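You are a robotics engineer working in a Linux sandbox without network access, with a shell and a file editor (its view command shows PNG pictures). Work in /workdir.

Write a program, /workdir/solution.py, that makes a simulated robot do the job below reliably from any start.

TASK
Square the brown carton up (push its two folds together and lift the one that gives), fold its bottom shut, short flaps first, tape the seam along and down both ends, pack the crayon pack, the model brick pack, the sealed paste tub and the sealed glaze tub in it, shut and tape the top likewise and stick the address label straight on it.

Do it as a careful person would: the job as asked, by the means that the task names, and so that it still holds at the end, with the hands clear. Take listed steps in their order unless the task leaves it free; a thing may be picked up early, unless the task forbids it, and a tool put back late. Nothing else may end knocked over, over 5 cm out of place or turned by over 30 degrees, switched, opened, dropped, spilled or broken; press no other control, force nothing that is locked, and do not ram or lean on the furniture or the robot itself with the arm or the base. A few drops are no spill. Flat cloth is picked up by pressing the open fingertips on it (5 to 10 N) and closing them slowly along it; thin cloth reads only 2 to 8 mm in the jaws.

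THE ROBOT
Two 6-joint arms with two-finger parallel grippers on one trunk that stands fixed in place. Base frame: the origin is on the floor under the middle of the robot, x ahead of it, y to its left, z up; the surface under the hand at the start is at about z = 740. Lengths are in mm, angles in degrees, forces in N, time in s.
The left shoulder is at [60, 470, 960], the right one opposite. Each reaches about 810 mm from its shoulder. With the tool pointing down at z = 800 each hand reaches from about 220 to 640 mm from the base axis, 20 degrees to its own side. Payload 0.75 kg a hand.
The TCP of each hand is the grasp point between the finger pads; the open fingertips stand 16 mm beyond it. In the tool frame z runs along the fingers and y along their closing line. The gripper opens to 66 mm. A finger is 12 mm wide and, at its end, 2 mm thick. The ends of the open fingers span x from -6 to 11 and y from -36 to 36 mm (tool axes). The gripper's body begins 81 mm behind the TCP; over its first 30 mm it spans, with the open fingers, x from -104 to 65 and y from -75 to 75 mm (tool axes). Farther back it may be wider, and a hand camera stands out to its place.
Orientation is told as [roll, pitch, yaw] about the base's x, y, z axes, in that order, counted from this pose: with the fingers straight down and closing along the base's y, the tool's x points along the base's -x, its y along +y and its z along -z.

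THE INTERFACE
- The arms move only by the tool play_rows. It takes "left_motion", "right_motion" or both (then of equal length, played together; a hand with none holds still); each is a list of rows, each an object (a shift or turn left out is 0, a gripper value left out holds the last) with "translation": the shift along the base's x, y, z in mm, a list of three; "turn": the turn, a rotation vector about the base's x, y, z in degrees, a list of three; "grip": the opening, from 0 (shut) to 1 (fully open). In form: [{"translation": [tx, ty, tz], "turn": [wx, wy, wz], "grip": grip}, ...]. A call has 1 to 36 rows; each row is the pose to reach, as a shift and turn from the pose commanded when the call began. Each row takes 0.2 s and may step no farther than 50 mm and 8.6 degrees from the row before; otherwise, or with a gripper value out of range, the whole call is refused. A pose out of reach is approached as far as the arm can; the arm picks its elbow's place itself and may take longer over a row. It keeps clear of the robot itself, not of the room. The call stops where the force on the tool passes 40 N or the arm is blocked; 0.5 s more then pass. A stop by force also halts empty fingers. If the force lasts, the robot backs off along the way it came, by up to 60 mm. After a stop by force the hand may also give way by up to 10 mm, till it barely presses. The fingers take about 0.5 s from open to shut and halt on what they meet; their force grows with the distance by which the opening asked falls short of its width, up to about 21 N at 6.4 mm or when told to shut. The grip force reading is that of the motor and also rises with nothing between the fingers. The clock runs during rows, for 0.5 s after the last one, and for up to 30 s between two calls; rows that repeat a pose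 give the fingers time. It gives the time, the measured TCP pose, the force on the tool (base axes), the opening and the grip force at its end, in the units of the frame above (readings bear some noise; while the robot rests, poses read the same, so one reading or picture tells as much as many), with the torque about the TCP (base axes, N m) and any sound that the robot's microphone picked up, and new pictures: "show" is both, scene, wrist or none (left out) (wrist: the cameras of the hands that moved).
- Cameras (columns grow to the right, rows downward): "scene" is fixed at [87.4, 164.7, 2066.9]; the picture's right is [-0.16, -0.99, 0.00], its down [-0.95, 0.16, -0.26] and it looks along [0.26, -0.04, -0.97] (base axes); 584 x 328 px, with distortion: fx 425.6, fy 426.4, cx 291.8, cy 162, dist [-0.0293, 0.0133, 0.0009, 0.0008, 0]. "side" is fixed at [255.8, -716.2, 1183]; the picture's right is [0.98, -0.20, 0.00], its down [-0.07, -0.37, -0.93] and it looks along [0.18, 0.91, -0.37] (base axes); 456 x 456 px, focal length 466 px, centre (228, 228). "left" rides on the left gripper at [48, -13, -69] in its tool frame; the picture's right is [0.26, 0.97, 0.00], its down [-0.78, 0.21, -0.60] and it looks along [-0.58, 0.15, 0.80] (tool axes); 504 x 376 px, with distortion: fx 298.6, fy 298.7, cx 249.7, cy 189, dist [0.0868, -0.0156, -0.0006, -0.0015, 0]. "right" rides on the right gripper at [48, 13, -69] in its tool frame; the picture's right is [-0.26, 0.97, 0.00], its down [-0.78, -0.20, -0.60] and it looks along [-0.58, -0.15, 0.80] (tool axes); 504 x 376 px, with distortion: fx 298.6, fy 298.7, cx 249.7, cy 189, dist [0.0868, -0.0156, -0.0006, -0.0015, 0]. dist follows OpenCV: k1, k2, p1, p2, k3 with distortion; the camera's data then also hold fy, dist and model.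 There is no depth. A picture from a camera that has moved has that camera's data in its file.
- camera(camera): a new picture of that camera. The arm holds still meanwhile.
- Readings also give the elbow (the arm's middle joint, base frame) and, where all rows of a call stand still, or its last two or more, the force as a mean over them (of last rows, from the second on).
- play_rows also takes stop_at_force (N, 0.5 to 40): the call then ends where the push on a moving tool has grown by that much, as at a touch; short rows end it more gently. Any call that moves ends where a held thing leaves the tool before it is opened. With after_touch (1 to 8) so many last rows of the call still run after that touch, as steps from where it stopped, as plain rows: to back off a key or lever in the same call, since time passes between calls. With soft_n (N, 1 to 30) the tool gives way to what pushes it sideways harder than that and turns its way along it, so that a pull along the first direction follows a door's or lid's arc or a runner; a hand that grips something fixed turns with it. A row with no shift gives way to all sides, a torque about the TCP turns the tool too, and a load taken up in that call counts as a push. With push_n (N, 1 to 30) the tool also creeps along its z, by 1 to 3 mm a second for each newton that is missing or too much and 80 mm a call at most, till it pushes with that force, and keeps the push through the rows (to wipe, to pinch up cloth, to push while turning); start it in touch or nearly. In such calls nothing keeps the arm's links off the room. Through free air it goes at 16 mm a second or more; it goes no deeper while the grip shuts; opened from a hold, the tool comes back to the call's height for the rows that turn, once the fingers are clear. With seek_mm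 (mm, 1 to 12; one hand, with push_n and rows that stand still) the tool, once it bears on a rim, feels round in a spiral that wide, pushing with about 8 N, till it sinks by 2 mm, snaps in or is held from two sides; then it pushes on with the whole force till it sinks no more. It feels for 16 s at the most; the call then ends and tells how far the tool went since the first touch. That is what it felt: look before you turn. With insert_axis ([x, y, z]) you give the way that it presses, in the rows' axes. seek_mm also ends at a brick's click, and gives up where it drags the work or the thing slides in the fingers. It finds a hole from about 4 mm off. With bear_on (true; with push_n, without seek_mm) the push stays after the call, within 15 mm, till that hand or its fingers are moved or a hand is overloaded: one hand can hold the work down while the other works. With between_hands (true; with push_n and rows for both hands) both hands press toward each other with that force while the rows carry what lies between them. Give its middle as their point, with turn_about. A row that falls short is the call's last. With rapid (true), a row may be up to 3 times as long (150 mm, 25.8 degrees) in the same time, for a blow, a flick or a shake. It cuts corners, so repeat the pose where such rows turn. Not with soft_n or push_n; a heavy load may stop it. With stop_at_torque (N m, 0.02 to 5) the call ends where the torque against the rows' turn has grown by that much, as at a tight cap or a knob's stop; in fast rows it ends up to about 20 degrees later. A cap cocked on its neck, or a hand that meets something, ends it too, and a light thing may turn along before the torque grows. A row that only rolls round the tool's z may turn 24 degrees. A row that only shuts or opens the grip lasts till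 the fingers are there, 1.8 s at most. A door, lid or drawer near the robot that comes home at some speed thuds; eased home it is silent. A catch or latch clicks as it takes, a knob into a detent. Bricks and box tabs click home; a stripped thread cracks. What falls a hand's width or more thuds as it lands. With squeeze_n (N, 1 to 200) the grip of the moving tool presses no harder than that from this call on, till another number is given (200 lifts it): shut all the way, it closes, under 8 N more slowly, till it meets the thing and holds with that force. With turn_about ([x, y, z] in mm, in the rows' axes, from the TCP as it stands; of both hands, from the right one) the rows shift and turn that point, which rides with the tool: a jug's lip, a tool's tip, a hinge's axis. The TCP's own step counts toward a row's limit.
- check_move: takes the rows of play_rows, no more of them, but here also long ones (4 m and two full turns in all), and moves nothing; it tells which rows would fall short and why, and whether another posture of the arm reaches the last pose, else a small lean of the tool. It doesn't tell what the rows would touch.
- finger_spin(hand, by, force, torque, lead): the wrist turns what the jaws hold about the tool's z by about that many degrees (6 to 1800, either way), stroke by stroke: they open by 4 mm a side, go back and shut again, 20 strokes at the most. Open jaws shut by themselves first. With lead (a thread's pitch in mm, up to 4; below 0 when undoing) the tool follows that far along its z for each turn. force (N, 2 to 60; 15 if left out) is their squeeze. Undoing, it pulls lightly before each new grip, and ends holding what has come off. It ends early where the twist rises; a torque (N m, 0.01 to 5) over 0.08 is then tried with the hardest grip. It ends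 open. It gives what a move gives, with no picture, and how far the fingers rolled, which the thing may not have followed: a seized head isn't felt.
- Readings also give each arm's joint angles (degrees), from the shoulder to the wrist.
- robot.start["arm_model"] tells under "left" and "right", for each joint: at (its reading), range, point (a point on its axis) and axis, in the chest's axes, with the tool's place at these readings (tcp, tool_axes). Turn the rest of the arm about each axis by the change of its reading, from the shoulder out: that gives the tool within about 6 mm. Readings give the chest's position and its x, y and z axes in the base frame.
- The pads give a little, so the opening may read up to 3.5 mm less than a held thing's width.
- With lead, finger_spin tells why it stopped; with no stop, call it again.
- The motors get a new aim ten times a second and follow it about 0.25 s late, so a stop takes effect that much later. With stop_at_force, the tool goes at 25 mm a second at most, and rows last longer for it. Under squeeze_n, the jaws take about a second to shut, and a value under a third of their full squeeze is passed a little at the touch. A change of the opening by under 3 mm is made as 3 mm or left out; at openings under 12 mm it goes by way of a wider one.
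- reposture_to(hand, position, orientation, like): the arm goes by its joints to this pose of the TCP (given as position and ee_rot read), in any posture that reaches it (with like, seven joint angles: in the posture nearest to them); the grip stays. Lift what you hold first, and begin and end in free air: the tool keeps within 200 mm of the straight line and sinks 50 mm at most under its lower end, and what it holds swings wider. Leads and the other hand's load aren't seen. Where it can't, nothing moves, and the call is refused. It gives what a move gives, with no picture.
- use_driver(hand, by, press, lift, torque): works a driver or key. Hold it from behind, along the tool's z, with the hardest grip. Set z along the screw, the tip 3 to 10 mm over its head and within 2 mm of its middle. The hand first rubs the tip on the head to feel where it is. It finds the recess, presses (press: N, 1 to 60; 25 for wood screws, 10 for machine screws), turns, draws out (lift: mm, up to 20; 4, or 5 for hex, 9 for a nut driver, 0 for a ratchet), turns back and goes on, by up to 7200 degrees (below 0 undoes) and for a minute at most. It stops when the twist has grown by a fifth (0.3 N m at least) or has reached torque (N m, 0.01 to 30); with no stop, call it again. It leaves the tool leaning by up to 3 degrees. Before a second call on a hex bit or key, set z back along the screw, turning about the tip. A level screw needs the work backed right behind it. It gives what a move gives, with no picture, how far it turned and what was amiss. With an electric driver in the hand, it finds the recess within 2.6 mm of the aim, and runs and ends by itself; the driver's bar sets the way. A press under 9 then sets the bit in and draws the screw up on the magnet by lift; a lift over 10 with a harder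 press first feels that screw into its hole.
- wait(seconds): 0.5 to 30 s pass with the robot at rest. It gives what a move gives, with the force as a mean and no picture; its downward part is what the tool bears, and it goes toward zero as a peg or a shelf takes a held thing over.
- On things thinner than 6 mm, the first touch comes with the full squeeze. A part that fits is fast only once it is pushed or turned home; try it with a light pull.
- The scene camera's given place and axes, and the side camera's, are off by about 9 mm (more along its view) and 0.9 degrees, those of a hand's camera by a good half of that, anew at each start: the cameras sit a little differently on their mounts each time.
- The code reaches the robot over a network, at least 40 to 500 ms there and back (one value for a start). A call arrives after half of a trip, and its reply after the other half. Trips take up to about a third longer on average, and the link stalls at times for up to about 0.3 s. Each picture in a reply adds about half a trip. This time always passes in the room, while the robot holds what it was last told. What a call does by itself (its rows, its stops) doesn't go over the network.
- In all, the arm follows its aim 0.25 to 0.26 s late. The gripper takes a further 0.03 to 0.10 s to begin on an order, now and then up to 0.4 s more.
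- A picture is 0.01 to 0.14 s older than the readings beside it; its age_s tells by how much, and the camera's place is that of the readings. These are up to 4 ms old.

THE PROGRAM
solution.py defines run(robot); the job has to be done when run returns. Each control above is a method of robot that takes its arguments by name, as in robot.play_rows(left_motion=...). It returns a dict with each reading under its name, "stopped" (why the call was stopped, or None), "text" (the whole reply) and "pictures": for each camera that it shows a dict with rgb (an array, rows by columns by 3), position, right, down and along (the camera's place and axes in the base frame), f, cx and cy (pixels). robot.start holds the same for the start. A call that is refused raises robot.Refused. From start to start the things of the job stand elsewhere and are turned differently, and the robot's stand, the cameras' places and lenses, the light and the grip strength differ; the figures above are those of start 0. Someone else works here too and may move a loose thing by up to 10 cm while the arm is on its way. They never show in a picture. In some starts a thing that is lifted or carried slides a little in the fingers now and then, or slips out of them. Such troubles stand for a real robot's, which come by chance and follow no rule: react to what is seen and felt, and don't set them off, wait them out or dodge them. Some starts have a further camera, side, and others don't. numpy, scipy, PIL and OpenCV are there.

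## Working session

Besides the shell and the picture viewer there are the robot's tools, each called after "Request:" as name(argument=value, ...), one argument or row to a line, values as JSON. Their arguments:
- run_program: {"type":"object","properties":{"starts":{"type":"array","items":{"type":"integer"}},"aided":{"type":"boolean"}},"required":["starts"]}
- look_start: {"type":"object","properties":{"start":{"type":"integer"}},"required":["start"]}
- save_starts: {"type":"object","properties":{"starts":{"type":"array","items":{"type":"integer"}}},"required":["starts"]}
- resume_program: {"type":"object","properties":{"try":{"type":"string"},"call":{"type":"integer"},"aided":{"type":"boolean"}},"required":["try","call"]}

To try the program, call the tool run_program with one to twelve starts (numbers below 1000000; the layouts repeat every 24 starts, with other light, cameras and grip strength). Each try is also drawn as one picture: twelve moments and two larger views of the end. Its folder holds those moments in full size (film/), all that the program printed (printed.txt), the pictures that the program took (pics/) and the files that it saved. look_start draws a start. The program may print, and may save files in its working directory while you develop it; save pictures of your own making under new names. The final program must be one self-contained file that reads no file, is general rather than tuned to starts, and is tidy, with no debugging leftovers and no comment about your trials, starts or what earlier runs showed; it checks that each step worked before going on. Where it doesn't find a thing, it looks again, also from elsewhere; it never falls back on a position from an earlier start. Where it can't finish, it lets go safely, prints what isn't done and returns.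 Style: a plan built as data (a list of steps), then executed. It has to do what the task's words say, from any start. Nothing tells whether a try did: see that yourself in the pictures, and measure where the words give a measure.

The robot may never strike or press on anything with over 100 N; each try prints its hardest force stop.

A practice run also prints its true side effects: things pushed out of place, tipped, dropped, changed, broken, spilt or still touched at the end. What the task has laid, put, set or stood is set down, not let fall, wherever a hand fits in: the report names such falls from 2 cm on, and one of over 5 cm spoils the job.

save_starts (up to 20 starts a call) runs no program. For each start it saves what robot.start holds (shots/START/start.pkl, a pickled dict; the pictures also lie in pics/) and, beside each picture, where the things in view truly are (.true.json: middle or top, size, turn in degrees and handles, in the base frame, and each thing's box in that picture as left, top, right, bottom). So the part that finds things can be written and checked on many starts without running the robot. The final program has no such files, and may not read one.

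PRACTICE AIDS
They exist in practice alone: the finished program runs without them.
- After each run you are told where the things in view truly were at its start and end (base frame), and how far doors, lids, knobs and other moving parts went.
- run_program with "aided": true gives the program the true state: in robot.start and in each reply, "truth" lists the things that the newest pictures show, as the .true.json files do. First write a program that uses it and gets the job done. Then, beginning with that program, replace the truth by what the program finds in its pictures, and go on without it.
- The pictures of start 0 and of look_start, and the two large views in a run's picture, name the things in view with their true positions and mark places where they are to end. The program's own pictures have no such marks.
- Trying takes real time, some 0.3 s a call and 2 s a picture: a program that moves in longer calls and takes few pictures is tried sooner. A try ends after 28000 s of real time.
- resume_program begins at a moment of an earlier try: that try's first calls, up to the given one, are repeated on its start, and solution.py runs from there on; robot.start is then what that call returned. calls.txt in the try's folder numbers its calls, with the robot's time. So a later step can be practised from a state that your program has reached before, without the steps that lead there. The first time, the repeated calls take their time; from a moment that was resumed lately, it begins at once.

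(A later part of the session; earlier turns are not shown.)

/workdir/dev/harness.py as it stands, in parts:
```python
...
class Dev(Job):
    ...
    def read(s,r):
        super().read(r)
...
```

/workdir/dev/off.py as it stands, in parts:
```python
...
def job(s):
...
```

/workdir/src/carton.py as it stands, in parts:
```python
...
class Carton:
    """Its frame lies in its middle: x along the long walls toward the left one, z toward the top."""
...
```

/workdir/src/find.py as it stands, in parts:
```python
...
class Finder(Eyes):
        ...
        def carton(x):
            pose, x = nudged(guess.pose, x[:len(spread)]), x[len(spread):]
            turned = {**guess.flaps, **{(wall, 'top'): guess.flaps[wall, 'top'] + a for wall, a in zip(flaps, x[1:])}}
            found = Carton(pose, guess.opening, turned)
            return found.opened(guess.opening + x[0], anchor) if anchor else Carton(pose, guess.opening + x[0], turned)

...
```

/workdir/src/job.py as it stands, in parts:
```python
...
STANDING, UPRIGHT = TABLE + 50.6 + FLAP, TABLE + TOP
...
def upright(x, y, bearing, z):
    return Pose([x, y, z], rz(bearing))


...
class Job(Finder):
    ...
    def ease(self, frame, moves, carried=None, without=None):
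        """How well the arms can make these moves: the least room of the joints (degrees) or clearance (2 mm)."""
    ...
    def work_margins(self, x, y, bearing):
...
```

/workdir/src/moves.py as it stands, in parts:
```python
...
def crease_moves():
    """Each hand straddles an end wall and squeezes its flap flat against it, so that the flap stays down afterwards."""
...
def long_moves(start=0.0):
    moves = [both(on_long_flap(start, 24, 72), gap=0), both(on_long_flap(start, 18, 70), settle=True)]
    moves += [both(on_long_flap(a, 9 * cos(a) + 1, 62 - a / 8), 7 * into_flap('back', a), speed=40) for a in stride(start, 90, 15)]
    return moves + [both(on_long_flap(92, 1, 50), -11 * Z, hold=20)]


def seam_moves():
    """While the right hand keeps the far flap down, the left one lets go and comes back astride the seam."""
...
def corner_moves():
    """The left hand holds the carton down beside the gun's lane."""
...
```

```bash
cd /workdir; cat src/find.py src/plan.py; cat dev/harness.py dev/dry.py dev/off.py dev/viz.py dev/show.sh
```

```text
from eyes import *

# ---------------------------------------------------------------- finding the things

SEARCH = [A([x, y, TABLE]) for y in (-380, 280, -50) for x in (400, 620)] + [A([450, y, TABLE]) for y in (-560, 480)]


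class Finder(Eyes):
    def nearer(self, place):
        return min(self.idle(), key=lambda arm: np.linalg.norm(arm.shoulder - place) + 100 * arm.side)

    def know(self, name, pose):
        self.places[name], self.things[name] = pose, THINGS[name].blocks(pose)

    def glimpse(self, name):
        """Rough poses of a thing: where it was, where the scene camera sees it, and what the hands find."""
        if name in self.places:
            yield self.places[name]
        self.park()
        for spot in [None] + SEARCH:
            view = self.overview() if spot is None else self.look(self.nearer(spot), spot, rise=75, distance=420, margin=60)
            pose, score = THINGS[name].spot(view)
            if score > .35:
                yield pose

    def find(self, name):
        """Its pose, from two close pictures that agree."""
        body = THINGS[name]
        for pose in self.glimpse(name):
            views = []
            for rise, aside in ((78, 0), (50, 25), (65, -30), (80, 0)):
                middle = pose(body.middle)
                arm = self.nearer(middle)
                view = self.look(arm, middle, bearing_of(arm.shoulder - middle) + aside, rise, 220 + body.size[0])
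                seen, score = body.spot(view, pose.p, 170)
                if score < .38:
                    break
                seen, fit = body.fit([view], seen, [5, 5, 4])
                if fit.share < .35:
                    continue
                views = views * (np.linalg.norm(seen.p - pose.p) < 14) + [view]
                pose = seen
                self.know(name, pose)
                if len(views) == 2:
                    if name in ITEMS and body.fit(views, pose, [5, 5, 3, 6])[0].p[2] < body.level - 5:
                        pose = pose + (TABLE - TRAY) * Z
                    self.know(name, body.fit(views, pose, [4, 4, 2])[0])
                    return self.places[name]
        raise Failed(f'the {name} is not to be found')

    def confirm(self, name, arm):
        """A last picture from just short of a thing: its pose as this hand sees it."""
        pose, fit = THINGS[name].fit([self.view(arm)], self.places[name], [3, 3, 2])
        if fit.share < .3 or fit.found < 12 or pose.apart(self.places[name])[0] > 8:
            raise Failed(f'the {name} is no longer where it was')
        return pose

    def survey(self):
        """Learns where the things stand that the arms have to keep clear of."""
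        self.park()
        view = self.overview()
        for name, body in THINGS.items():
            pose, score = body.spot(view)
            if score > .45 and name != 'tape gun':
                self.know(name, body.fit([view], pose, [4, 4, 4])[0])
            else:
                self.find(name)
        frame = Pose([0, 0, TABLE], self.places['crayon pack'].R)
        corners = frame.inv()(np.vstack([self.things[name][0].corners for name in ITEMS]))[:, :2]
        self.things['tray'] = [Block(frame @ Pose([*(corners.max(0) + corners.min(0)) / 2, 4]), [*np.ptp(corners, axis=0) + 22, 8])]
        self.things.pop('all on the table', None)

    def fit_carton(self, views, guess, spread, opening=0.0, anchor=None, flaps=(), give=0.0):
        """spread: how far its pose may be off; opening and give: how far its opening and the named upper flaps may be."""
        def carton(x):
            pose, x = nudged(guess.pose, x[:len(spread)]), x[len(spread):]
            turned = {**guess.flaps, **{(wall, 'top'): guess.flaps[wall, 'top'] + a for wall, a in zip(flaps, x[1:])}}
            found = Carton(pose, guess.opening, turned)
            return found.opened(guess.opening + x[0], anchor) if anchor else Carton(pose, guess.opening + x[0], turned)

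        fit = Fit([(view.edges('card'), True) for view in views], lambda x: carton(x).shape(guess), [*spread, opening + .01] + [give] * len(flaps))
        return carton(fit.x), fit

    def scan_flap(self, views, carton, wall):
        """The angle, of all that it can have, at which an upper flap's edges show best."""
        others = [block for key, block in carton.blocks().items() if key != (wall, 'top')]
        angles = np.arange(-100, 101, 4.)
        leaves = [carton.leaf(wall, 'top', angle) for angle in angles]
        counts = A([support([(view.edges('card'), True) for view in views], leaf.borders[[1, 2, 3, 5, 6, 7]], others + [leaf], 2) for leaf in leaves])
        return angles[np.argmax(counts[:, 0] - .3 * counts[:, 1] - np.abs(angles - carton.flaps[wall, 'top']) * .05)]

    def carton_views(self, aside):
        middle = self.carton.hull.pose.p
        views = [self.look(arm, middle, bearing_of(arm.shoulder - middle) + aside * arm.side, 52, 410) for arm in self.idle()]
        return views + [self.overview()]

    def see_carton(self, flaps=(), spread=(10, 10, 4), opening=2.0, anchor=None):
        """Brings what is known of the carton up to date, the angles of the named upper flaps included."""
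        for aside in (0, 30, -25):
            views = self.carton_views(aside)
            for wide in (1, 5):
                carton, _ = self.fit_carton(views, self.carton, A(spread) * np.where(np.arange(len(spread)) < 3, wide, 1), opening, anchor, flaps, 5)
                for wall in flaps:
                    carton.set([wall], self.scan_flap(views, carton, wall))
                carton, fit = self.fit_carton(views, carton, A(spread) / 3, opening / 2, anchor, flaps, 3)
                if self.judge(carton, fit):
                    moved = self.carton.pose.apart(carton.pose)[0]
                    self.carton = carton
                    if moved < 50:
                        return carton
                    break
        raise Failed('the carton does not show as expected')

    def judge(self, carton, fit):
        return fit.share > .4 and fit.found > 120

    def gun_grip(self, guess, views):
        """The right hand's pose on the gun: it may have drooped about the closing line and slid along the pads."""
        def grip(x):
            return Pose(guess.p + [x[1], 0, x[2]], ry(x[0]) @ guess.R)

        hand = self.R.pose
        _, fit = THINGS['tape gun'].fit(views, None, [4, 3, 3], lambda _, x: hand @ grip(x).inv())
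        return grip(fit.x), fit
from job import *

# ---------------------------------------------------------------- the plan


def shut_and_tape(end):
    return [(f'fold the short {end} flaps', [('stand_long_flaps',), ('bring_to_work',), ('stand_long_flaps',), ('fold_short_flaps',)]),
            (f'shut and tape the {end}', [('fold_long_flaps',), ('fetch_gun',), ('tape',), ('put_gun_back',), ('check_tape',)])]


PLAN = [('get ready', [('calibrate',), ('survey',)]),
        ('square the carton up', [('line_up',), ('open_up',), ('square_up',)]),
        *shut_and_tape('bottom'),
        ('turn the carton over', [('turn_over',), ('spread_long_flaps',)]),
        *[(f'pack the {name}', [('pack', name)]) for name in ITEMS],
        ('check the packing', [('check_packing',)]),
        *shut_and_tape('top'),
        ('stick the label on', [('peel_label',), ('stick_label',)]),
        ('clear the hands', [('park',)])]
"""logging wrapper for production classes"""
import sys,os,pickle,time,traceback; sys.path[:0]=['/workdir/src','/workdir/dev']
import viz; from viz import *
from plan import *
LOG=open('log.txt','a',buffering=1)
def fmt(w):
    if isinstance(w,(float,np.floating)): return '%.2f'%w if abs(w)<10 else '%.1f'%w
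    return str(w)
def say(*w): print(*map(fmt,w),file=LOG)
class Counted:
    def __init__(s,robot,n=0): s.robot,s.n,s.start,s.Refused=robot,n,robot.start,robot.Refused
    def __getattr__(s,k):
        f=getattr(s.robot,k)
        def g(*a,**kw):
            try: r=f(*a,**kw)
            except s.Refused as e: say('    REFUSED',k,e); raise
            s.n+=1
            if r.get('stopped'): say('    STOP',s.n,r['stopped'][:150])
            for l in r['text'].splitlines():
                if l.startswith('heard'): say('    ',s.n,l[:80])
            return r
        return g
def like(t,c):
    """truth carton t, named like c"""
    best=None
    for k in(t,t.turned_over()):
        sw={'front':'back','back':'front','left':'right','right':'left'}
        for m in(k,Carton(k.pose@Pose(R=rz(180)),k.opening,{(sw[w],e):a for (w,e),a in k.flaps.items()})):
            d=m.pose.apart(c.pose)[1]
            if best is None or d<best[0]: best=(d,m)
    return best[1]
class Dev(Job):
    def __init__(s,robot):
        s.tr={}; s.now={}; s.shots=0; s.G=None; s.tc=None; s.recent={}; super().__init__(Counted(robot))
    def note(s,*w): say('   ',*w)
    def read(s,r):
        super().read(r)
    def picture(s,c):
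        r=s.robot.camera(camera=c); s.read(r) if 'left_position' in r else 0
        s.now={t['name']:t for t in r.get('truth') or []}; s.tr.update(s.now); s.recent.update(s.now); s.shots+=1; return r['pictures'][c]
    def keep(s,v,c):
        v.id='%04d%s'%(s.robot.n,c[0]); v.truth=s.now
        pickle.dump(dict(rgb=cv2.imencode('.png',v.rgb)[1],hidden=np.packbits(v.hidden),pose=v.pose,f=v.f,centre=v.centre,truth=s.now,carton=s.carton,G=s.G,places=s.places,grip=getattr(s,'grip_on_gun',None),L=(s.L.pose,s.L.gap),R=(s.R.pose,s.R.gap)),open('v%s.pkl'%v.id,'wb')); return v
    def view(s,arm): return s.keep(super().view(arm),arm.name)
    def overview(s): return s.keep(super().overview(),'scene')
    def true(s,c):
        t=true_carton(s.recent,s.tc)
        if t is None or s.G is None: return None
        s.tc=t; return like(t.at(s.G@t.pose),c)
    def calibrate(s):
        super().calibrate(); t=true_carton(s.now)
        if t: s.G=s.carton.pose@t.pose.inv(); say('    gauge',offset_of(s.carton.pose,t.pose))
        for a in s.arms: say('   ',a.name,a.error,a.mount.p)
    def carton_views(s,aside):
        s.recent={}; s.views=super().carton_views(aside); return s.views
    def judge(s,c,fit):
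        t=s.true(c); ok=super().judge(c,fit); T=lambda k:A([k.flaps[w,'top'] for w in WALLS]).round()
        say('    carton',s.views[0].id,c.pose.p.round(),'%.0f'%bearing_of(c.pose.R[:,0]),'open %.0f'%c.opening,T(c),'share %.2f/%d'%(fit.share,fit.found),'' if ok else 'BAD',*(['err',offset_of(c.pose,t.pose),'%.0f'%(c.opening-t.opening),T(t)] if t else []))
        return ok
    def thing(s,tag,n,P):
        t=s.tr.get(NAMES[n]); e=offset_of(P,s.G@true_pose(n,t))[[0,1,3,2]] if t and s.G else ''
        if t and s.G: e[3]=wrap(e[3],THINGS[n].period)
        say('   ',tag,n,s.robot.n,P.p.round(),'err',e); return P
    def find(s,n): return s.thing('find',n,super().find(n))
    def confirm(s,n,arm): return s.thing('confirm',n,super().confirm(n,arm))
    def gun_grip(s,guess,views):
        g,f=super().gun_grip(guess,views); t=s.tr.get('red tape gun'); P=s.R.pose@g.inv()
        say('    grip',views[0].id,'pitch %.1f'%turn_of(g.R@(DOWN@rz(180)).T)[1],g.p-GUN_GRIP.p,'share %.2f/%d'%(f.share,f.found),*(['err',(P([-141.5,50.5,0])-s.G(t['centre']))@s.carton.pose.R,(P([-235.5,33.5,0])-s.G(t['handles'][0]))@s.carton.pose.R] if t and s.G else [])); return g,f
STEPS=[st for _,steps in PLAN for st in steps]
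def drive(robot,state=None,last=99):
    if state:
        b=pickle.load(open(state,'rb')); n=b.robot; b.robot=Counted(robot,n); b.read(robot.start)
    else: b=Dev(robot); b.next=0
    while b.next<min(len(STEPS),last+1):
        name,*args=STEPS[b.next]; t0=time.time(); say(b.next,name,*args,'@%d'%b.robot.n)
        try: getattr(b,name)(*args)
        except Exception as e:
            say('FAILED @%d'%b.robot.n,repr(e)[:200],*['%s:%d'%(f.name,f.lineno) for f in traceback.extract_tb(e.__traceback__)[1:]]); b.overview(); return b
        b.next+=1; r,b.robot,b.views,b.reply=b.robot,b.robot.n,None,None; pickle.dump(b,open('s%02d_%d.pkl'%(b.next,r.n),'wb')); b.robot=r
    return b
"""dry run on a layout: a perfect robot, no pictures"""
import sys; sys.path.insert(0,'/workdir/dev')
from off import *
import off,plan
class Rb:
    class Refused(Exception): pass
    def wait(s,**k): pass
class Dry(Job):
    def play(s,tracks,grips=None,hold=0,forces=None,**k):
        for a,t in tracks.items():
            a.goal=a.q=t[-1]
            if forces and a in forces: a.force=forces[a]
            if grips and a in grips: a.gap=max(grips[a],s.width) if grips[a]==0 else grips[a]
        for a,t in tracks.items():
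            sp=Space(a,s.obstacles(),balls(s.other(a),s.other(a).goal,s.other(a).gap)); d=sp.distances(t[-1],False); 
            if d.min()<s.worst[0]: s.worst=(d.min(),a.name,(list(ROOM)+[n for n,b in s.things.items() for _ in b]+['arm'])[d.argmin()])
        s.calls+=1; s.sounds=''
    def sync(s,a,q): a.goal=a.q=q
    def pause(s,t): pass
    def view(s,a): pass
    def overview(s): pass
    def calibrate(s): pass
    def survey(s): pass
    def find(s,n):
        P=s.places[n]; s.look(s.nearer(P.p),P(THINGS[n].middle),rise=50,distance=280); s.width={'tape gun':19,'label':0}.get(n,THINGS[n].size[1]-2); return P
    def confirm(s,n,a): return s.places[n]
    def see_carton(s,*a,**k): s.carton_views(0); s.width=0; return s.carton
    def fit_carton(s,v,g,*a):
        class F: found=g.opening; shown=0; share=1
        return g,F
    def gun_grip(s,g,v):
        class F: share=1
        return g,F
off.Job=Dry
if __name__=='__main__':
  import job as J,traceback
  ch=J.choose
  def choose(*a,**k):
    r=ch(*a,**k); notes.append('%s %.0f'%(r[0].round(),r[1])); return r
  J.choose=choose
  for s in map(int,sys.argv[1:]):
    b=off.job(s); b.robot=Rb(); b.calls=0; b.width=0; t0=time.time(); notes=[]
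    if any(n not in b.places for n in THINGS): print(s,'incomplete'); continue
    for name,*args in [st for _,steps in plan.PLAN for st in steps]:
        b.worst=(99,); 
        try: getattr(b,name)(*args)
        except Exception as e: notes.append('FAILED %s %r %s'%(name,e,['%s:%d'%(f.name,f.lineno) for f in traceback.extract_tb(e.__traceback__)[1:]])); break
        if b.worst[0]<6: notes.append('%s:%.0f %s %s'%(name,b.worst[0],b.worst[1][0],b.worst[2]))
    print(s,'%.0fs %d'%(time.time()-t0,b.calls),' | '.join(dict.fromkeys(notes)),flush=True)
"""offline job on a layout"""
import sys; sys.path.insert(0,'/workdir/dev')
from viz import *
from job import *
LAY=pickle.load(open('/workdir/tmp/layouts.pkl','rb'))
FIX={1:(467,-354,0),5:(504,-345,12),8:(421,-406,5),16:(460,-303,10),17:(457,-385,0),18:(502,-379,5),20:(570,-390,0),23:(457,-385,0),19:(532,-407,-10)}
def job(s):
    class F: start=pickle.load(open(f'/workdir/shots/{s}/start.pkl','rb'))
    b=Job(F); l=LAY[s]; b.things={}
    for n,P in l['things'].items(): b.know(n,P)
    if s in FIX: x,y,a=FIX[s]; b.know('tape gun',Pose([x,y,769],rz(a))@Pose([105.5,-60.5,0]))
    if l['board']['centre'][0]: b.things['tray']=[Block(Pose(l['board']['centre'],rz(l['board']['yaw'])),[200,170,8])]
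    b.carton=l['carton']
    for a in b.arms: a.goal=a.q=a.ik(tip_at([290,-430*a.side,1030],tilt(0,10)))
    return b
import sys; sys.path.insert(0,'/workdir/src')
from things import *
import pickle,glob,time
np.set_printoptions(suppress=True,linewidth=200,precision=1)
def draw(edges,lines,blocks=(),text='',flip=False,k=1,pts=True,im=None):
    v=edges.view; im=v.rgb[:,:,::-1].copy(); im[v.hidden>0]=im[v.hidden>0]//2+[60,0,0]
    im=cv2.resize(im,None,fx=k,fy=k,interpolation=cv2.INTER_CUBIC); S=lambda p:np.rint((p+.5)*k-.5).astype(int)
    if pts:
        p=S(edges.points[1:]).clip(0,A(im.shape[1::-1])-1); im[p[:,1],p[:,0]]=(255,255,255)
    n,s,nm=dots_on(v,lines,list(blocks)); px=v.project(spots(lines,n,s)); d=edges.misses(px,nm)[1]
    for p,e in zip(S(px),d): cv2.circle(im,(int(p[0]),int(p[1])),1,(0,255,0) if e<1.5 else (255,0,255),-1)
    if flip: im=np.ascontiguousarray(im[::-1,::-1])
    cv2.putText(im,text,(4,14),0,.5,(0,255,255),1); return im
def sheet(tiles,cols,scale=1,name='/workdir/m.png'):
    h=max(t.shape[0] for t in tiles); w=max(t.shape[1] for t in tiles); W=np.zeros((h*-(-len(tiles)//cols),w*cols,3),np.uint8)
    for i,t in enumerate(tiles): W[i//cols*h:i//cols*h+t.shape[0],i%cols*w:i%cols*w+t.shape[1]]=t
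    cv2.imwrite(name,cv2.resize(W,None,fx=scale,fy=scale,interpolation=cv2.INTER_AREA))
def mount0(h):
    s=1 if h=='left' else -1
    al=unit([-0.5765,0.152*s,0.8028]); return Pose([48.1,-12.8*s,-69.7],axes(al,np.cross(al,[0.2556*s,0.9668,0])))
HAND_LENS=dict(f=298.6,fy=298.7,cx=249.7,cy=189.0,dist=[0.0868,-0.0156,-0.0006,-0.0015,0])
def true_carton(now,prev=None):
    obs=[]; c=Carton(Pose(),90,prev.flaps if prev else None); c.opening=prev.opening if prev else 90
    for n,t in now.items():
        w=n.split()[2:]
        if not n.startswith('brown carton') or 'now' not in t: continue
        if w[1]=='wall': c.opening=180-t['now'] if w[0]=='back' else t['now']; obs.append((w[0],None,t))
        else: c.flaps[w[0],w[1]]=t['now']; obs.append((w[0],w[1],t))
    if len(obs)<2: return None
    def pts():
        return A([p for w,e,t in obs for F in [c.flap(w,e) if e else c.wall(w)] for p in ([F([0,0,38]),F.p] if e else [F([0,1.65,0])])])
    P=pts(); Q=A([p for w,e,t in obs for p in ([t['centre'],t['pivot']] if e else [t['centre']])],float)
    if len(P)<3: return None
    R=Rotation.align_vectors(Q-Q.mean(0),P-P.mean(0))[0].as_matrix(); c.pose=Pose(Q.mean(0)-R@P.mean(0),R); c.rms=np.abs(pts()-Q).max(); c.seen={(w,e) for w,e,t in obs}; return c
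def load(f):
    d=pickle.load(open(f,'rb')); v=View.__new__(View); v.rgb=cv2.imdecode(d['rgb'],1); v.hidden=np.unpackbits(d['hidden'])[:v.rgb[...,0].size].reshape(v.rgb.shape[:2])
    v.pose,v.f,v.centre,v.size,v.known_edges=d['pose'],d['f'],d['centre'],A(v.rgb.shape[1::-1]),{}
    v.hsv=cv2.cvtColor(cv2.GaussianBlur(v.rgb.astype(np.float32),(0,0),.8),cv2.COLOR_RGB2HSV); v.truth,v.carton,v.d,v.id=d['truth'],d['carton'],d,f[-9:-4]; return v

NAMES={'crayon pack':'crayon pack','model brick pack':'model brick pack','paste tub':'sealed paste tub','glaze tub':'sealed glaze tub','tape gun':'red tape gun','label':'address label'}
def true_pose(n,t):
    P=Pose(t['centre'],rz(t['yaw']+(90 if n=='label' else 0)))
    return P@Pose([141.5,-50.5,0]) if n=='tape gun' else P
def draw_body(v,B,P,flip=True,text='',k=1):
    im=v.rgb[:,:,::-1].copy(); im[v.hidden>0]=im[v.hidden>0]//2+[60,0,0]; im=cv2.resize(im,None,fx=k,fy=k,interpolation=cv2.INTER_CUBIC)
    for tint,pts in B.parts:
        L=outline(v,P(pts)); n,s,nm=dots_on(v,L,[]); px=v.project(spots(L,n,s)); d=v.edges(tint).misses(px,nm)[1]
        for p,e in zip(np.rint((px+.5)*k-.5),d): cv2.circle(im,(int(p[0]),int(p[1])),1,(0,255,0) if e<1.5 else (255,0,255),-1)
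    if flip: im=np.ascontiguousarray(im[::-1,::-1])
    cv2.putText(im,text,(4,14),0,.5,(0,255,255),1); return im
#!/bin/bash
# show.sh cols scale [glob]
cd /workdir; D=$(ls -d runs/*start*|sort -V|tail -1); cut -c1-230 $D/log.txt | tail -${N:-50}; rm -f m.png; python3 dev/mont.py $1 $2 $D/${3:-v*.png} 2>/dev/null
```

```bash
cd /workdir; cat src/job.py
```

```text
from find import *

# ---------------------------------------------------------------- the steps of the job

NEAR_EDGE, FAR_EDGE = 330, 612
STANDING, UPRIGHT = TABLE + 50.6 + FLAP, TABLE + TOP
SPOTS = {'crayon pack': (8, [(-22, -15)]), 'model brick pack': (21, [(26, -30), (-20, -30)]),
         'paste tub': (26, [(-14, 42)]), 'glaze tub': (25, [(31, -5)])}


def upright(x, y, bearing, z):
    return Pose([x, y, z], rz(bearing))


def lying(frame, opening):
    """The carton with its front wall on the table at frame."""
    carton = Carton(frame @ Pose(R=np.column_stack([Y, Z, X])), opening)
    return carton.at(carton.pose + (frame([0, 0, BOARD]) - carton.wall('front').p))


def under(carton):
    return Pose([*carton.wall('front').p[:2], TABLE], rz(bearing_of(carton.pose.R[:, 2])))


def on_side(pose):
    return Pose([pose.p[0], pose.p[1] + 20, TABLE + WIDTH / 2], rz(bearing_of(pose.R[:, 0]) - 9) @ rx(90))


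def gun_in_hand(grip):
    """Its balls, its load and its roller, in the tool's axes."""
    gun = grip.inv()
    return np.column_stack([gun(GUN_BALLS[:, :3]), GUN_BALLS[:, 3]]), (.3, gun([-110, 35, 0])), gun.p


def choose(first, spread, margins, enough=12, count=260):
    """The place near first whose least margin is greatest; margins yields them for a place."""
    best = (-np.inf, None)
    for change in np.random.default_rng(4).normal(size=(count, len(first))) * np.linspace(0, 1.3, count)[:, None] ** .6:
        least, cost = enough, np.linalg.norm(change)
        for margin in margins(*(first + change * spread)) if enough - cost > best[0] else [-np.inf]:
            least = min(least, margin)
            if least - cost <= best[0]:
                break
        else:
            best = (least - cost, first + change * spread, least)
    return best[1:]


class Job(Finder):
    def paths(self, frame, moves):
        paths = {arm: [(frame @ m.poses[k], m.gaps[k]) for m in moves if m.poses[k]] for k, arm in enumerate(self.arms)}
        return {arm: ([pose for pose, _ in paths[arm]], paths[arm][0][1]) for arm in (self.R, self.L) if paths[arm]}

    def approach(self, frame, moves, extra=()):
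        for arm, (path, gap) in self.paths(frame, moves).items():
            self.travel(arm, path, gap, extra)

    def perform(self, frame, moves):
        for move in moves:
            how = dict({'speed': 60}, **move.how)
            settle = how.pop('settle', False)
            paths = {arm: frame @ pose for arm, pose in zip(self.arms, move.poses) if pose}
            self.move(paths, forces={arm: frame.R @ f for arm, f in zip(self.arms, move.push) if f is not None},
                      grips={arm: gap for arm, gap in zip(self.arms, move.gaps) if gap is not None}, **how)
            if settle:
                self.settle(*paths)

    def do(self, frame, moves, extra=()):
        self.approach(frame, moves, extra)
        self.perform(frame, moves[1:])

    def pause(self, seconds):
        self.read(self.robot.wait(seconds=seconds))

    def ease(self, frame, moves, carried=None, without=None):
        """How well the arms can make these moves: the least room of the joints (degrees) or clearance (2 mm)."""
        least = np.inf
        blocks = list(ROOM.values()) + [block for name, blocks in self.things.items() if name != without for block in blocks]
        for arm, (path, _) in self.paths(frame, moves).items():
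            tracks = postures(arm, path, False)
            if not tracks:
                return -50
            track = max(tracks, key=lambda t: min(map(room, t)))
            own, arm.carried = arm.carried, arm.carried if carried is None else A(carried).reshape(-1, 4)
            space = Space(arm, blocks)
            least = min(least, *map(room, track), *(space.clearance(q, False) / 2 + 2 for q in track), track[:, 2].min() - (58 if without else 20))
            arm.carried = own
        return least

    def leeway(self, *cartons):
        """How far they keep from the other things, on the same scale."""
        points = np.vstack([block.rim() for blocks in self.things.values() for block in blocks])
        return min(block.distance(points) for carton in cartons for block in carton.blocks().values()) / 2 + 2

    # ---- squaring up

    def line_up(self):
        """Drags the flat carton to where both hands can work on it."""
        def margins(x, y, yaw):
            frame = Pose([x, y, TABLE], rz(yaw))
            yield frame([-126.6, -25, 0])[0] - NEAR_EDGE + 6
            yield farthest - lying(frame, 2).corners[:, 0].max() + 12
            yield self.leeway(lying(frame, 2), lying(frame, 110))
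            yield self.ease(frame, sum(crack_moves(), []))
            yield self.ease(Pose(), hook_moves(lying(frame, 55)))

        farthest = max(FAR_EDGE, self.carton.corners[:, 0].max())
        for attempt in range(4):
            now = under(self.see_carton(spread=(5, 5, 2), opening=1, anchor='front'))
            (x, y, yaw), least = choose(A([max(now.p[0], 472), now.p[1], 0]), [12, 12, 4], margins, 10)
            if min(margins(*now.p[:2], bearing_of(now.R[:, 0]))) > least - 2 - attempt:
                return
            start, goal = (frame @ Pose([0, -75, 0]) for frame in (now, Pose([x, y, TABLE], rz(yaw))))
            self.do(start, [press_flat(50), press_flat(6, settle=True), press_flat(0, speed=20), press_flat(0, 8)])
            for share in (.25, .5, .75, 1):
                self.perform(start.toward(goal, share), [press_flat(0, 8, speed=40, spin=12)])
            self.perform(goal, [press_flat(6, speed=30), press_flat(50)])
            self.carton = self.carton.at(goal @ start.inv() @ self.carton.pose)
        raise Failed('the flat carton does not get to a good place')

    def open_up(self):
        frame = under(self.carton)
        crack, widen, leave = crack_moves()
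        self.do(frame, crack)
        flat = self.carton
        self.carton = max((self.fit_carton([self.overview(), self.view(self.R)], flat.opened(a, 'front'), [5, 8, 3], 5, 'front') for a in (4, 26)),
                          key=lambda pair: pair[1].found - .3 * pair[1].shown)[0]
        self.perform(frame, widen + leave)
        self.carton = self.carton.opened(55, 'front')
        if self.see_carton(opening=10, anchor='front').opening < 40:
            raise Failed('the carton has not opened')

    def square_up(self):
        """Stands it bottom up, and shears it beyond square until it stays square."""
        R, carton = self.R, self.carton
        self.do(Pose(), hook_moves(carton))
        held = pinch(carton.flap('back', 'bottom'), 33, 0).inv() @ carton.pose
        carton = carton.at(R.target @ held).turned_over()
        held = R.target.inv() @ carton.pose
        points = held(carton.pose.inv()(carton.hull.rim(45)))
        R.take('carton', np.column_stack([points, [4] * len(points)]))
        wall = carton.wall('front').inv() @ R.target

        def margins(x, y):
            frame = upright(x, y, 90, STANDING + 10)
            yield self.leeway(Carton(frame, carton.opening), Carton(frame, 45))
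            yield self.ease(frame, sum(shear_moves(carton.opening, wall), []), ())
            yield x - NEAR_EDGE - 70

        frame = upright(*choose(A([420, -65]), [15, 25], margins)[0], 90, STANDING + 10)
        self.move({R: R.target + 40 * Z})
        self.go(R, R.ik((frame + 45 * Z) @ held.inv(), A([0, 0, 0, R.goal[3], 60, R.goal[5]])))
        self.carton = carton.at(R.pose @ held)
        carton = self.see_carton(spread=(8, 8, 4, 8, 3, 3), opening=6, anchor='front')
        wall = carton.wall('front').inv() @ R.target
        self.move({R: Carton(frame, carton.opening).wall('front') @ wall}, speed=40)
        for _ in range(3):
            self.carton = Carton(frame, self.carton.opening)
            push, back = shear_moves(self.carton.opening, wall)
            self.do(frame, push)
            self.pause(12)
            self.perform(frame, back)
            self.carton = Carton(frame)
            carton = self.see_carton(spread=(6, 6, 3, 5, 2, 2), opening=5, anchor='front')
            if carton.opening < 94:
                break
        self.move({R: upright(*frame.p[:2], 90, STANDING) @ carton.pose.inv() @ R.target}, speed=30)
        R.take(None)
        self.grip({R: 30})
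        self.move({R: R.target @ Pose([0, 0, -60])})
        self.carton = Carton(upright(*frame.p[:2], 90, STANDING))
        if abs(self.see_carton(opening=4).opening - 90) > 5:
            raise Failed('the carton is not square')

    # ---- shutting and taping the end that is up

    def work_margins(self, x, y, bearing):
        frame = upright(x, y, bearing, self.carton.pose.p[2])
        yield self.leeway(self.carton.at(frame)) - 4
        yield self.ease(frame, short_moves()) + 3
        yield self.ease(frame, sum(tape_moves(HANGING_GRIP), []), gun_in_hand(HANGING_GRIP)[0], 'tape gun')
        yield self.ease(frame, crease_moves() + long_moves() + sum(seam_moves(), []))
        yield self.ease(frame, [one(RIGHT, pinch(SQUARE.flap('front', 'top'), 30, 180))])
        if frame.p[2] > UPRIGHT + 20:
            yield self.ease(Pose(), tumble_moves(self.carton.at(frame), on_side(frame), (35, 0)))

    def carry(self, goal):
        """Takes the open carton by its far flap and sets it at goal."""
        R, carton = self.R, self.carton
        start, end = (pinch(c.flap('front', 'top'), 30, 180) for c in (carton, carton.at(goal)))
        self.travel(R, [start @ Pose([0, 0, -45]), start, end], 30)
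        self.move({R: start}, speed=50)
        self.settle(R)
        self.grip({R: 0}, hold=4)
        self.move({R: [start + 3 * Z, end + 3 * Z, end]}, speed=50)
        self.settle(R)
        self.grip({R: 30})
        self.move({R: end @ Pose([0, 0, -60])})
        self.carton = carton.at(goal)

    def bring_to_work(self):
        place, least = choose(A([412, -105, 114]), [12, 16, 3], self.work_margins, 9)
        for attempt in range(4):
            pose = self.carton.pose
            if min(self.work_margins(*pose.p[:2], bearing_of(pose.R[:, 0]))) > least - 2 - attempt:
                return
            self.carry(upright(*place, pose.p[2]))
            self.see_carton(LONG)
        raise Failed('the carton does not get to a good place')

    def stand_long_flaps(self):
        """Gets them upright or a little outward, clear of the short ones' way."""
        peaks = A([25.0, 25.0])
        for _ in range(5):
            angles = self.carton.angles(LONG)[::-1]
            if angles.max() > 3:
                self.do(self.carton.pose, each(*(spread_moves(a, min(a - 8, -30)) for a in angles)))
                self.carton.set(LONG, -12)
            elif angles.min() < -28:
                self.do(self.carton.pose, each(*(raise_moves(a, peak if a < -20 else a + 20) for a, peak in zip(angles, peaks))))
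                self.carton.set(LONG, -15)
                peaks += 8
            else:
                return
            self.see_carton(LONG)
        raise Failed('the long flaps do not stand up')

    def fold_short_flaps(self):
        for _ in range(4):
            angles = self.carton.angles(SHORT)
            if angles.min() > 85:
                return
            if angles.min() < 55:
                self.do(self.carton.pose, short_moves(max(0, angles.min() - 10)))
                self.carton.set(SHORT, 68)
            else:
                self.do(self.carton.pose, crease_moves())
                self.carton.set(SHORT, 93)
            self.see_carton(WALLS)
        raise Failed('the short flaps do not stay down')

    def fold_long_flaps(self):
        """It ends with the left hand holding both down."""
        carton = self.carton
        self.do(carton.pose, long_moves(carton.angles(LONG).min() - 2))
        let_go, hold, _ = seam_moves()
        self.perform(carton.pose, let_go)
        carton.set(['front'], 90)
        carton.set(['back'], 40)
        self.do(carton.pose, hold)
        carton.set(WALLS, 90)
        if self.L.pose.p[2] > self.L.target.p[2] + 9:
            raise Failed('the long flaps do not go down')
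        self.see_carton(spread=(6, 6, 3), opening=1)

    def fetch_gun(self):
        R = self.R
        hand = self.find('tape gun') @ GUN_GRIP
        self.travel(R, [hand + 75 * Z, hand], 56)
        self.settle(R)
        hand = self.confirm('tape gun', R) @ GUN_GRIP
        self.move({R: hand + 12 * Z}, speed=60)
        self.settle(R)
        self.move({R: hand}, speed=25)
        self.grip({R: 0}, hold=5)
        if not 15 < R.gap < 24:
            raise Failed('the hand has missed the handle')
        del self.things['tape gun']
        self.hold_gun(HANGING_GRIP)
        self.move({R: hand + 90 * Z}, speed=60)

    def hold_gun(self, grip):
        self.grip_on_gun = grip
        self.R.take('tape gun', *gun_in_hand(grip))

    def measure_gun(self):
        grip, fit = self.gun_grip(self.grip_on_gun, [self.view(self.L), self.view(self.R)])
        if fit.share < .3:
            raise Failed('the gun does not show in the hand')
        self.hold_gun(grip)
        return tape_moves(grip)

    def tape(self):
        frame = self.carton.pose
        stages = tape_moves(self.grip_on_gun)
        self.approach(frame, sum(stages, []))
        self.perform(frame, self.measure_gun()[0])
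        near, first, second, cut, away = self.measure_gun()
        self.perform(frame, near[1:] + first)
        hold, leave = corner_moves()
        self.perform(frame, seam_moves()[2])
        self.do(frame, hold)
        self.perform(frame, second)
        for move in cut:
            self.perform(frame, [move])
            if 'snap' in self.sounds:
                break
        self.perform(frame, away[:1] + leave)
        self.park(self.L)
        self.perform(frame, away[1:])

    def put_gun_back(self):
        R, pose = self.R, self.places['tape gun']
        hand = pose @ self.grip_on_gun
        self.travel(R, [hand + 80 * Z, hand])
        self.move({R: hand + 25 * Z}, speed=50)
        self.move({R: hand}, speed=20)
        R.take(None)
        self.grip({R: 50})
        self.move({R: hand + 110 * Z})
        self.know('tape gun', pose)

    def check_tape(self):
        carton = self.see_carton(LONG)
        for arm in self.arms:
            end = carton.pose([-arm.side * LENGTH / 2, 0, TOP - 15])
            self.look(arm, end, bearing_of(end - carton.pose.p), 42, 230)
        if carton.angles(LONG).min() < 80:
            raise Failed('the tape does not hold the flaps')
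        carton.set(WALLS, 90)

    # ---- turning over and packing

    def turn_over(self):
        if self.carton.pose.R[2, 2] > .5:
            half = on_side(self.carton.pose)
            self.do(Pose(), tumble_moves(self.carton, half, (35, 0)))
            self.carton = self.carton.at(half)
            self.see_carton()

        def margins(x, y, bearing):
            goal = upright(x, y, bearing, UPRIGHT) @ Pose(R=rx(180))
            yield self.leeway(self.carton.at(goal))
            yield self.ease(Pose(), tumble_moves(self.carton, goal, (35, -40)))

        goal = upright(*choose(A([375, -8, 95]), [8, 10, 3], margins)[0], UPRIGHT) @ Pose(R=rx(180))
        self.do(Pose(), tumble_moves(self.carton, goal, (35, -40)))
        self.carton = self.carton.at(goal).turned_over()
        self.see_carton(WALLS)

    def spread_long_flaps(self):
        for _ in range(3):
            angles = self.carton.angles(LONG)[::-1]
            if angles.max() < -52:
                return
            self.do(self.carton.pose, each(*(spread_moves(a, -115) for a in angles)))
            self.carton.set(LONG, -66)
            self.see_carton(LONG)
        raise Failed('the long flaps do not stay spread')

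    def plan_packing(self, name, foot):
        """The grip that gives most room both for taking the thing and for putting it in: its pose on the foot, and both ends' frames."""
        (length, width, _), (height, spots) = THINGS[name].size, SPOTS[name]
        floor, space, found = self.carton.pose @ Pose([0, 0, 7.3 - TOP]), self.space(self.L, width + 10), []

        def worth(path):
            return max([min(*map(room, t), *(space.clearance(q, False) for q in t)) for t in postures(self.L, path, False)], default=-99)

        for pitch in (-18, -9, 0, 9, 18):
            for along in (-15, 0, 15) if length > width else (0,):
                grip = tip_at([along, 0, height + abs(pitch) * .08], ry(pitch) @ DOWN)
                picks = [foot @ Pose(R=rz(yaw)) for yaw in range(0, 360, 180 if length > width else 30)]
                puts = [[floor @ Pose([*spot, 0], rz(yaw)) for spot in spots] for yaw in ((90, 270) if length > width else (75, 90, 105, 255, 270, 285))]
                pick = max(((min(worth([p @ grip + 60 * Z, p @ grip]), space.clearance_of(p @ grip, 66) + 12), p) for p in picks), key=lambda x: x[0])
                put = max(((worth([p[0] @ grip + 120 * Z] + [k @ grip for k in p] + [p[-1] @ grip + 120 * Z]), p) for p in puts), key=lambda x: x[0])
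                found.append((min(pick[0], put[0], 20) - abs(along) * .05 - abs(pitch) * .02, grip, pick[1], put[1]))
        worth, *plan = max(found, key=lambda x: x[0])
        if worth < -3:
            raise Failed(f'there is no room to pack the {name}')
        return plan

    def pack(self, name):
        L, (length, width, height) = self.L, THINGS[name].size
        pose = self.find(name)
        blocks = self.things.pop(name)
        grip, foot, spots = self.plan_packing(name, pose + -height / 2 * Z)
        self.travel(L, [foot @ grip + 55 * Z, foot @ grip], 66, blocks)
        self.settle(L)
        foot = self.confirm(name, L) @ pose.inv() @ foot
        self.move({L: foot @ grip + (height - grip([2.8, 0, 16])[2] + 5) * Z})
        self.settle(L)
        self.move({L: foot @ grip}, speed=40)
        self.grip({L: 0}, hold=5)
        middles = grip.inv()([[x, 0, height / 2] for x in np.linspace(width - length, length - width, 3) / 2])
        L.take(name, np.column_stack([middles, [np.hypot(width, height) / 2] * 3]))
        self.move({L: foot @ grip + 70 * Z}, speed=60)
        path = [spot @ grip for spot in spots]
        self.check_hold(L, width)
        self.travel(L, [path[0] + 135 * Z] + path)
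        self.check_hold(L, width)
        self.move({L: path[0] + 30 * Z}, speed=60)
        self.settle(L)
        self.move({L: [pose + 3 * Z for pose in path] + path[-1:]}, speed=30)
        L.take(None)
        self.grip({L: width + 8})
        self.move({L: path[-1] + 135 * Z}, speed=60)

    def check_hold(self, arm, width):
        if not width - 6 < arm.gap < width + 3:
            raise Failed(f'the {arm.holds} is not in the hand')

    def check_packing(self):
        carton = self.see_carton(LONG)
        self.look(self.L, carton.pose.p, rise=88, distance=300)

    # ---- the label

    def peel_label(self):
        reach, pull = peel_moves()
        frame = self.find('label')
        self.do(frame, reach[:1] + pull[-1:] * 0)
        self.settle(self.L)
        frame = self.confirm('label', self.L)
        self.perform(frame, reach[1:] + pull)
        self.L.take('label', LABEL_BALLS)
        self.view(self.L)

    def stick_label(self):
        frame = self.see_carton().pose
        lay, pin, press = label_moves()
        self.do(frame, lay)
        self.L.take(None)
        self.do(frame, pin)
        self.park(self.L)
        self.perform(frame, press)
        self.look(self.R, frame([0, LABEL_SIDE, TOP]), rise=75, distance=280)
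```

```bash
cd /workdir; cat > tmp/t8.py <<'E'
import sys; sys.path.insert(0,'/workdir/dev')
from dry import *
b=off.job(22); b.carton=Carton(upright(420,-46,90,STANDING))
for z in (STANDING,UPRIGHT):
  b.carton=Carton(upright(420,-46,90,z))
  if z==UPRIGHT: b.carton.flaps.update({(w,'bottom'):90 for w in WALLS})
  for p in [(411,-103,116),(412,-105,114),(400,-105,113),(400,-120,113),(420,-120,115),(390,-110,112),(400,-140,112),(410,-130,114)]:
    print(z,p,A(list(b.work_margins(*p))).round())
E
python3 tmp/t8.py; cat tmp/t6.py tmp/t7.py | head -60
```

```text
866.6 (411, -103, 116) [ 50.   6.   3. -50.  18.   8.]
866.6 (412, -105, 114) [ 50.   8.  -2. -50.  21.   9.]
866.6 (400, -105, 113) [ 53.   9.  -4. -50.  28.   9.]
866.6 (400, -120, 113) [ 46.   8.   4. -50.  31.   8.]
866.6 (420, -120, 115) [ 41.   7.   7. -50.  20.   7.]
866.6 (390, -110, 112) [ 53.   9.  -3. -50.  33.   8.]
866.6 (400, -140, 112) [ 37.   7.  10. -50.  35.   8.]
866.6 (410, -130, 114) [ 39.   6.   9. -50.  30.   8.]
792.3 (411, -103, 116) [ 50.   6.   1. -50.  23.]
792.3 (412, -105, 114) [ 50.   9.  -4. -50.  24.]
792.3 (400, -105, 113) [ 53.  10.  -6. -50.  27.]
792.3 (400, -120, 113) [ 46.   8.   2. -50.  29.]
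792.3 (420, -120, 115) [ 41.   7.   5. -50.  24.]
792.3 (390, -110, 112) [ 53.  10.  -5. -50.  30.]
792.3 (400, -140, 112) [ 37.   8.   6. -50.  32.]
792.3 (410, -130, 114) [ 39.   7.   6. -50.  28.]
import sys; sys.path.insert(0,'/workdir/dev')
from off import *
b=job(22); GB=np.column_stack([GUN_GRIP.inv()(GUN_BALLS[:,:3]),GUN_BALLS[:,3]])
M=dict(short=short_moves(),crease=crease_moves(),long=long_moves(),seam=sum(seam_moves(),[]),corner=sum(corner_moves(),[]),tape=sum(tape_moves(GUN_GRIP),[]),label=sum(label_moves(),[]),
  carry=[one(RIGHT,pinch(SQUARE.flap('front','top'),30,180))])
for z in(STANDING,UPRIGHT):
  print(z,list(M),'tumble')
  for x,y,az in[(416,-127,115),(440,-135,120),(400,-145,112),(400,-100,112),(420,-100,116),(440,-100,120),(420,-70,120),(390,-70,112),(400,-110,105),(460,-100,125)]:
    F=upright(x,y,az,z); t0=time.time()
    e=[b.ease(F,m,GB if k=='tape' else None,'tape gun' if k=='tape' else None) for k,m in M.items()]
    c=Carton(F); c.set(WALLS,90); half=Pose([x,y+20,740+78.3],rz(az-8)@rx(90))
    e.append(b.ease(Pose(),tumble_moves(c,half,(35,0))))
    print((x,y,az),A(e).round(),'lee %.0f'%b.leeway(c),'%.2fs'%(time.time()-t0))
import sys; sys.path.insert(0,'/workdir/dev')
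from off import *
b=job(22); GB=np.column_stack([GUN_GRIP.inv()(GUN_BALLS[:,:3]),GUN_BALLS[:,3]])
def why(F,moves,carried=None):
    bl=list(ROOM.values()); nm=list(ROOM)
    for arm,(path,_) in b.paths(F,moves).items():
        t=max(postures(arm,path,False),key=lambda t:min(map(room,t))); arm.carried=np.zeros((0,4)) if carried is None else carried
        r=np.minimum(t-LIMITS[:,0],LIMITS[:,1]-t); D=A([Space(arm,bl).distances(q,False) for q in t]); arm.take(None)
        print('  ',arm.name,'room',r.min(0).round(),'at',r.min(1).argmin(),'J3',t[:,2].min().round(),t[:,2].argmin(),'clear',D.min().round(),nm[D.min(0).argmin()],D.min(1).argmin(),'of',len(t))
for z in(STANDING,UPRIGHT):
    F=upright(412,-105,114,z); print(z)
    why(F,short_moves()); why(F,long_moves()); why(F,sum(tape_moves(GUN_GRIP),[]),GB); why(F,sum(corner_moves(),[]))
F=upright(412,-105,114,STANDING); c=Carton(F); c.set(WALLS,90); half=Pose([412,-85,740+78.3],rz(105)@rx(90)); why(Pose(),tumble_moves(c,half,(35,0)))
print('second'); 
for g in((370,0,95),(380,-30,95),(400,-60,100)): why(Pose(),tumble_moves(c.at(half),upright(*g,UPRIGHT)@Pose(R=rx(180)),(35,-40)))
print('crack')
for x,y,a in((465,-20,0),(465,-50,0),(510,-50,0),(510,-20,8),(450,0,-10),(465,20,0)):
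    F=Pose([x,y,740],rz(a)); print(x,y,a); why(F,sum(crack_moves(),[])); why(Pose(),hook_moves(lying(F,55)))
```

```bash
cd /workdir; python3 - <<'E'
import re
s=open('src/job.py').read()
s=s.replace("""        yield self.ease(frame, crease_moves() + long_moves() + sum(seam_moves(), []))
""","""        yield self.ease(frame, long_moves() + sum(seam_moves(), [])) + 3
        yield self.ease(frame, crease_moves())
        yield self.ease(frame, sum(corner_moves(), []))
""")
open('src/job.py','w').write(s)
E
cat > tmp/t8.py <<'E'
import sys; sys.path.insert(0,'/workdir/dev')
from dry import *
b=off.job(22); b.carton=Carton(upright(420,-46,90,STANDING))
print('lee short tape long crease corner carry tumble')
for z in (STANDING,UPRIGHT):
  b.carton=Carton(upright(420,-46,90,z))
  if z==UPRIGHT: b.carton.flaps.update({(w,'bottom'):90 for w in WALLS})
  for p in [(411,-103,116),(412,-105,114),(400,-105,113),(400,-120,113),(420,-120,115),(390,-110,112),(400,-140,112),(410,-130,114),(416,-127,115),(400,-160,110)]:
    print(z,p,A(list(b.work_margins(*p))).round())
E
python3 tmp/t8.py
```

```text
lee short tape long crease corner carry tumble
866.6 (411, -103, 116) [50.  6.  3.  2. 37. 26. 18.  8.]
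866.6 (412, -105, 114) [50.  8. -2. 11. 36. 24. 21.  9.]
866.6 (400, -105, 113) [53.  9. -4. 23. 38. 25. 28.  9.]
866.6 (400, -120, 113) [46.  8.  4. 27. 35. 23. 31.  8.]
866.6 (420, -120, 115) [41.  7.  7.  7. 33. 21. 20.  7.]
866.6 (390, -110, 112) [53.  9. -3. 31. 38. 25. 33.  8.]
866.6 (400, -140, 112) [37.  7. 10. 14. 29. 18. 35.  8.]
866.6 (410, -130, 114) [39.  6.  9. 16. 31. 20. 30.  8.]
866.6 (416, -127, 115) [39.  6. 10. 16. 31. 21. 25.  7.]
866.6 (400, -160, 110) [ 28.   2.  13. -47.  18.  11.  38.   8.]
792.3 (411, -103, 116) [50.  6.  1. 19. 31. 19. 23.]
792.3 (412, -105, 114) [50.  9. -4. 21. 30. 17. 24.]
792.3 (400, -105, 113) [53. 10. -6. 25. 32. 18. 27.]
792.3 (400, -120, 113) [46.  8.  2. 24. 29. 16. 29.]
792.3 (420, -120, 115) [41.  7.  5. 20. 27. 14. 24.]
792.3 (390, -110, 112) [53. 10. -5. 27. 32. 18. 30.]
792.3 (400, -140, 112) [37.  8.  6. 20. 26. 12. 32.]
792.3 (410, -130, 114) [39.  7.  6. 21. 27. 14. 28.]
792.3 (416, -127, 115) [39.  6.  6. 21. 27. 14. 26.]
792.3 (400, -160, 110) [28. 10.  6. 14. 22.  6. 35.]
```

```bash
cd /workdir; sed -i 's/choose(A(\[412, -105, 114\]), \[12, 16, 3\], self.work_margins, 9)/choose(A([412, -127, 114.5]), [12, 16, 3], self.work_margins, 8)/' src/job.py; time python3 dev/dry.py 22 0 9
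```

```text
22 30s 403 [483. -11.  -1.] 9 | [483. -11.   0.] 9 | [424. -46.] 12 | square_up:-10 l arm | [ 412. -131.  113.] 8 | fold_long_flaps:-12 l arm | put_gun_back:-3 r table | [363.  -8.  97.] 7 | pack:-8 l table | pack:-4 l table | pack:-6 l table | pack:-2 l table | stand_long_flaps:-7 l arm | [ 412. -127.  114.] 6 | FAILED bring_to_work Unreachable('the right arm cannot reach') ['bring_to_work:209', 'carry:193', 'travel:77']
0 24s 306 [472.  14.   0.] 6 | [424. -46.] 12 | square_up:-10 l arm | [ 412. -125.  114.] 7 | fold_long_flaps:-12 l arm | put_gun_back:-3 r table | [364.   7.  96.] 7 | FAILED spread_long_flaps Unreachable('the right arm cannot reach') ['spread_long_flaps:348', 'do:69', 'approach:56', 'travel:77']
9 26s 397 [486.  -9.   7.] 8 | [485.  -9.   5.] 7 | [437. -62.] 11 | square_up:-10 l arm | [ 412. -131.  113.] 8 | fold_long_flaps:-12 l arm | fetch_gun:-28 r leaflet | put_gun_back:-68 r leaflet | [374. -14.  96.] 6 | pack:-8 l table | pack:-4 l table | pack:-6 l table | pack:-2 l table | stand_long_flaps:-7 l arm | [ 412. -127.  114.] 6 | FAILED bring_to_work Unreachable('the right arm cannot reach') ['bring_to_work:209', 'carry:193', 'travel:77']
real	1m20.282s
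user	1m18.794s
sys	0m0.063s
```

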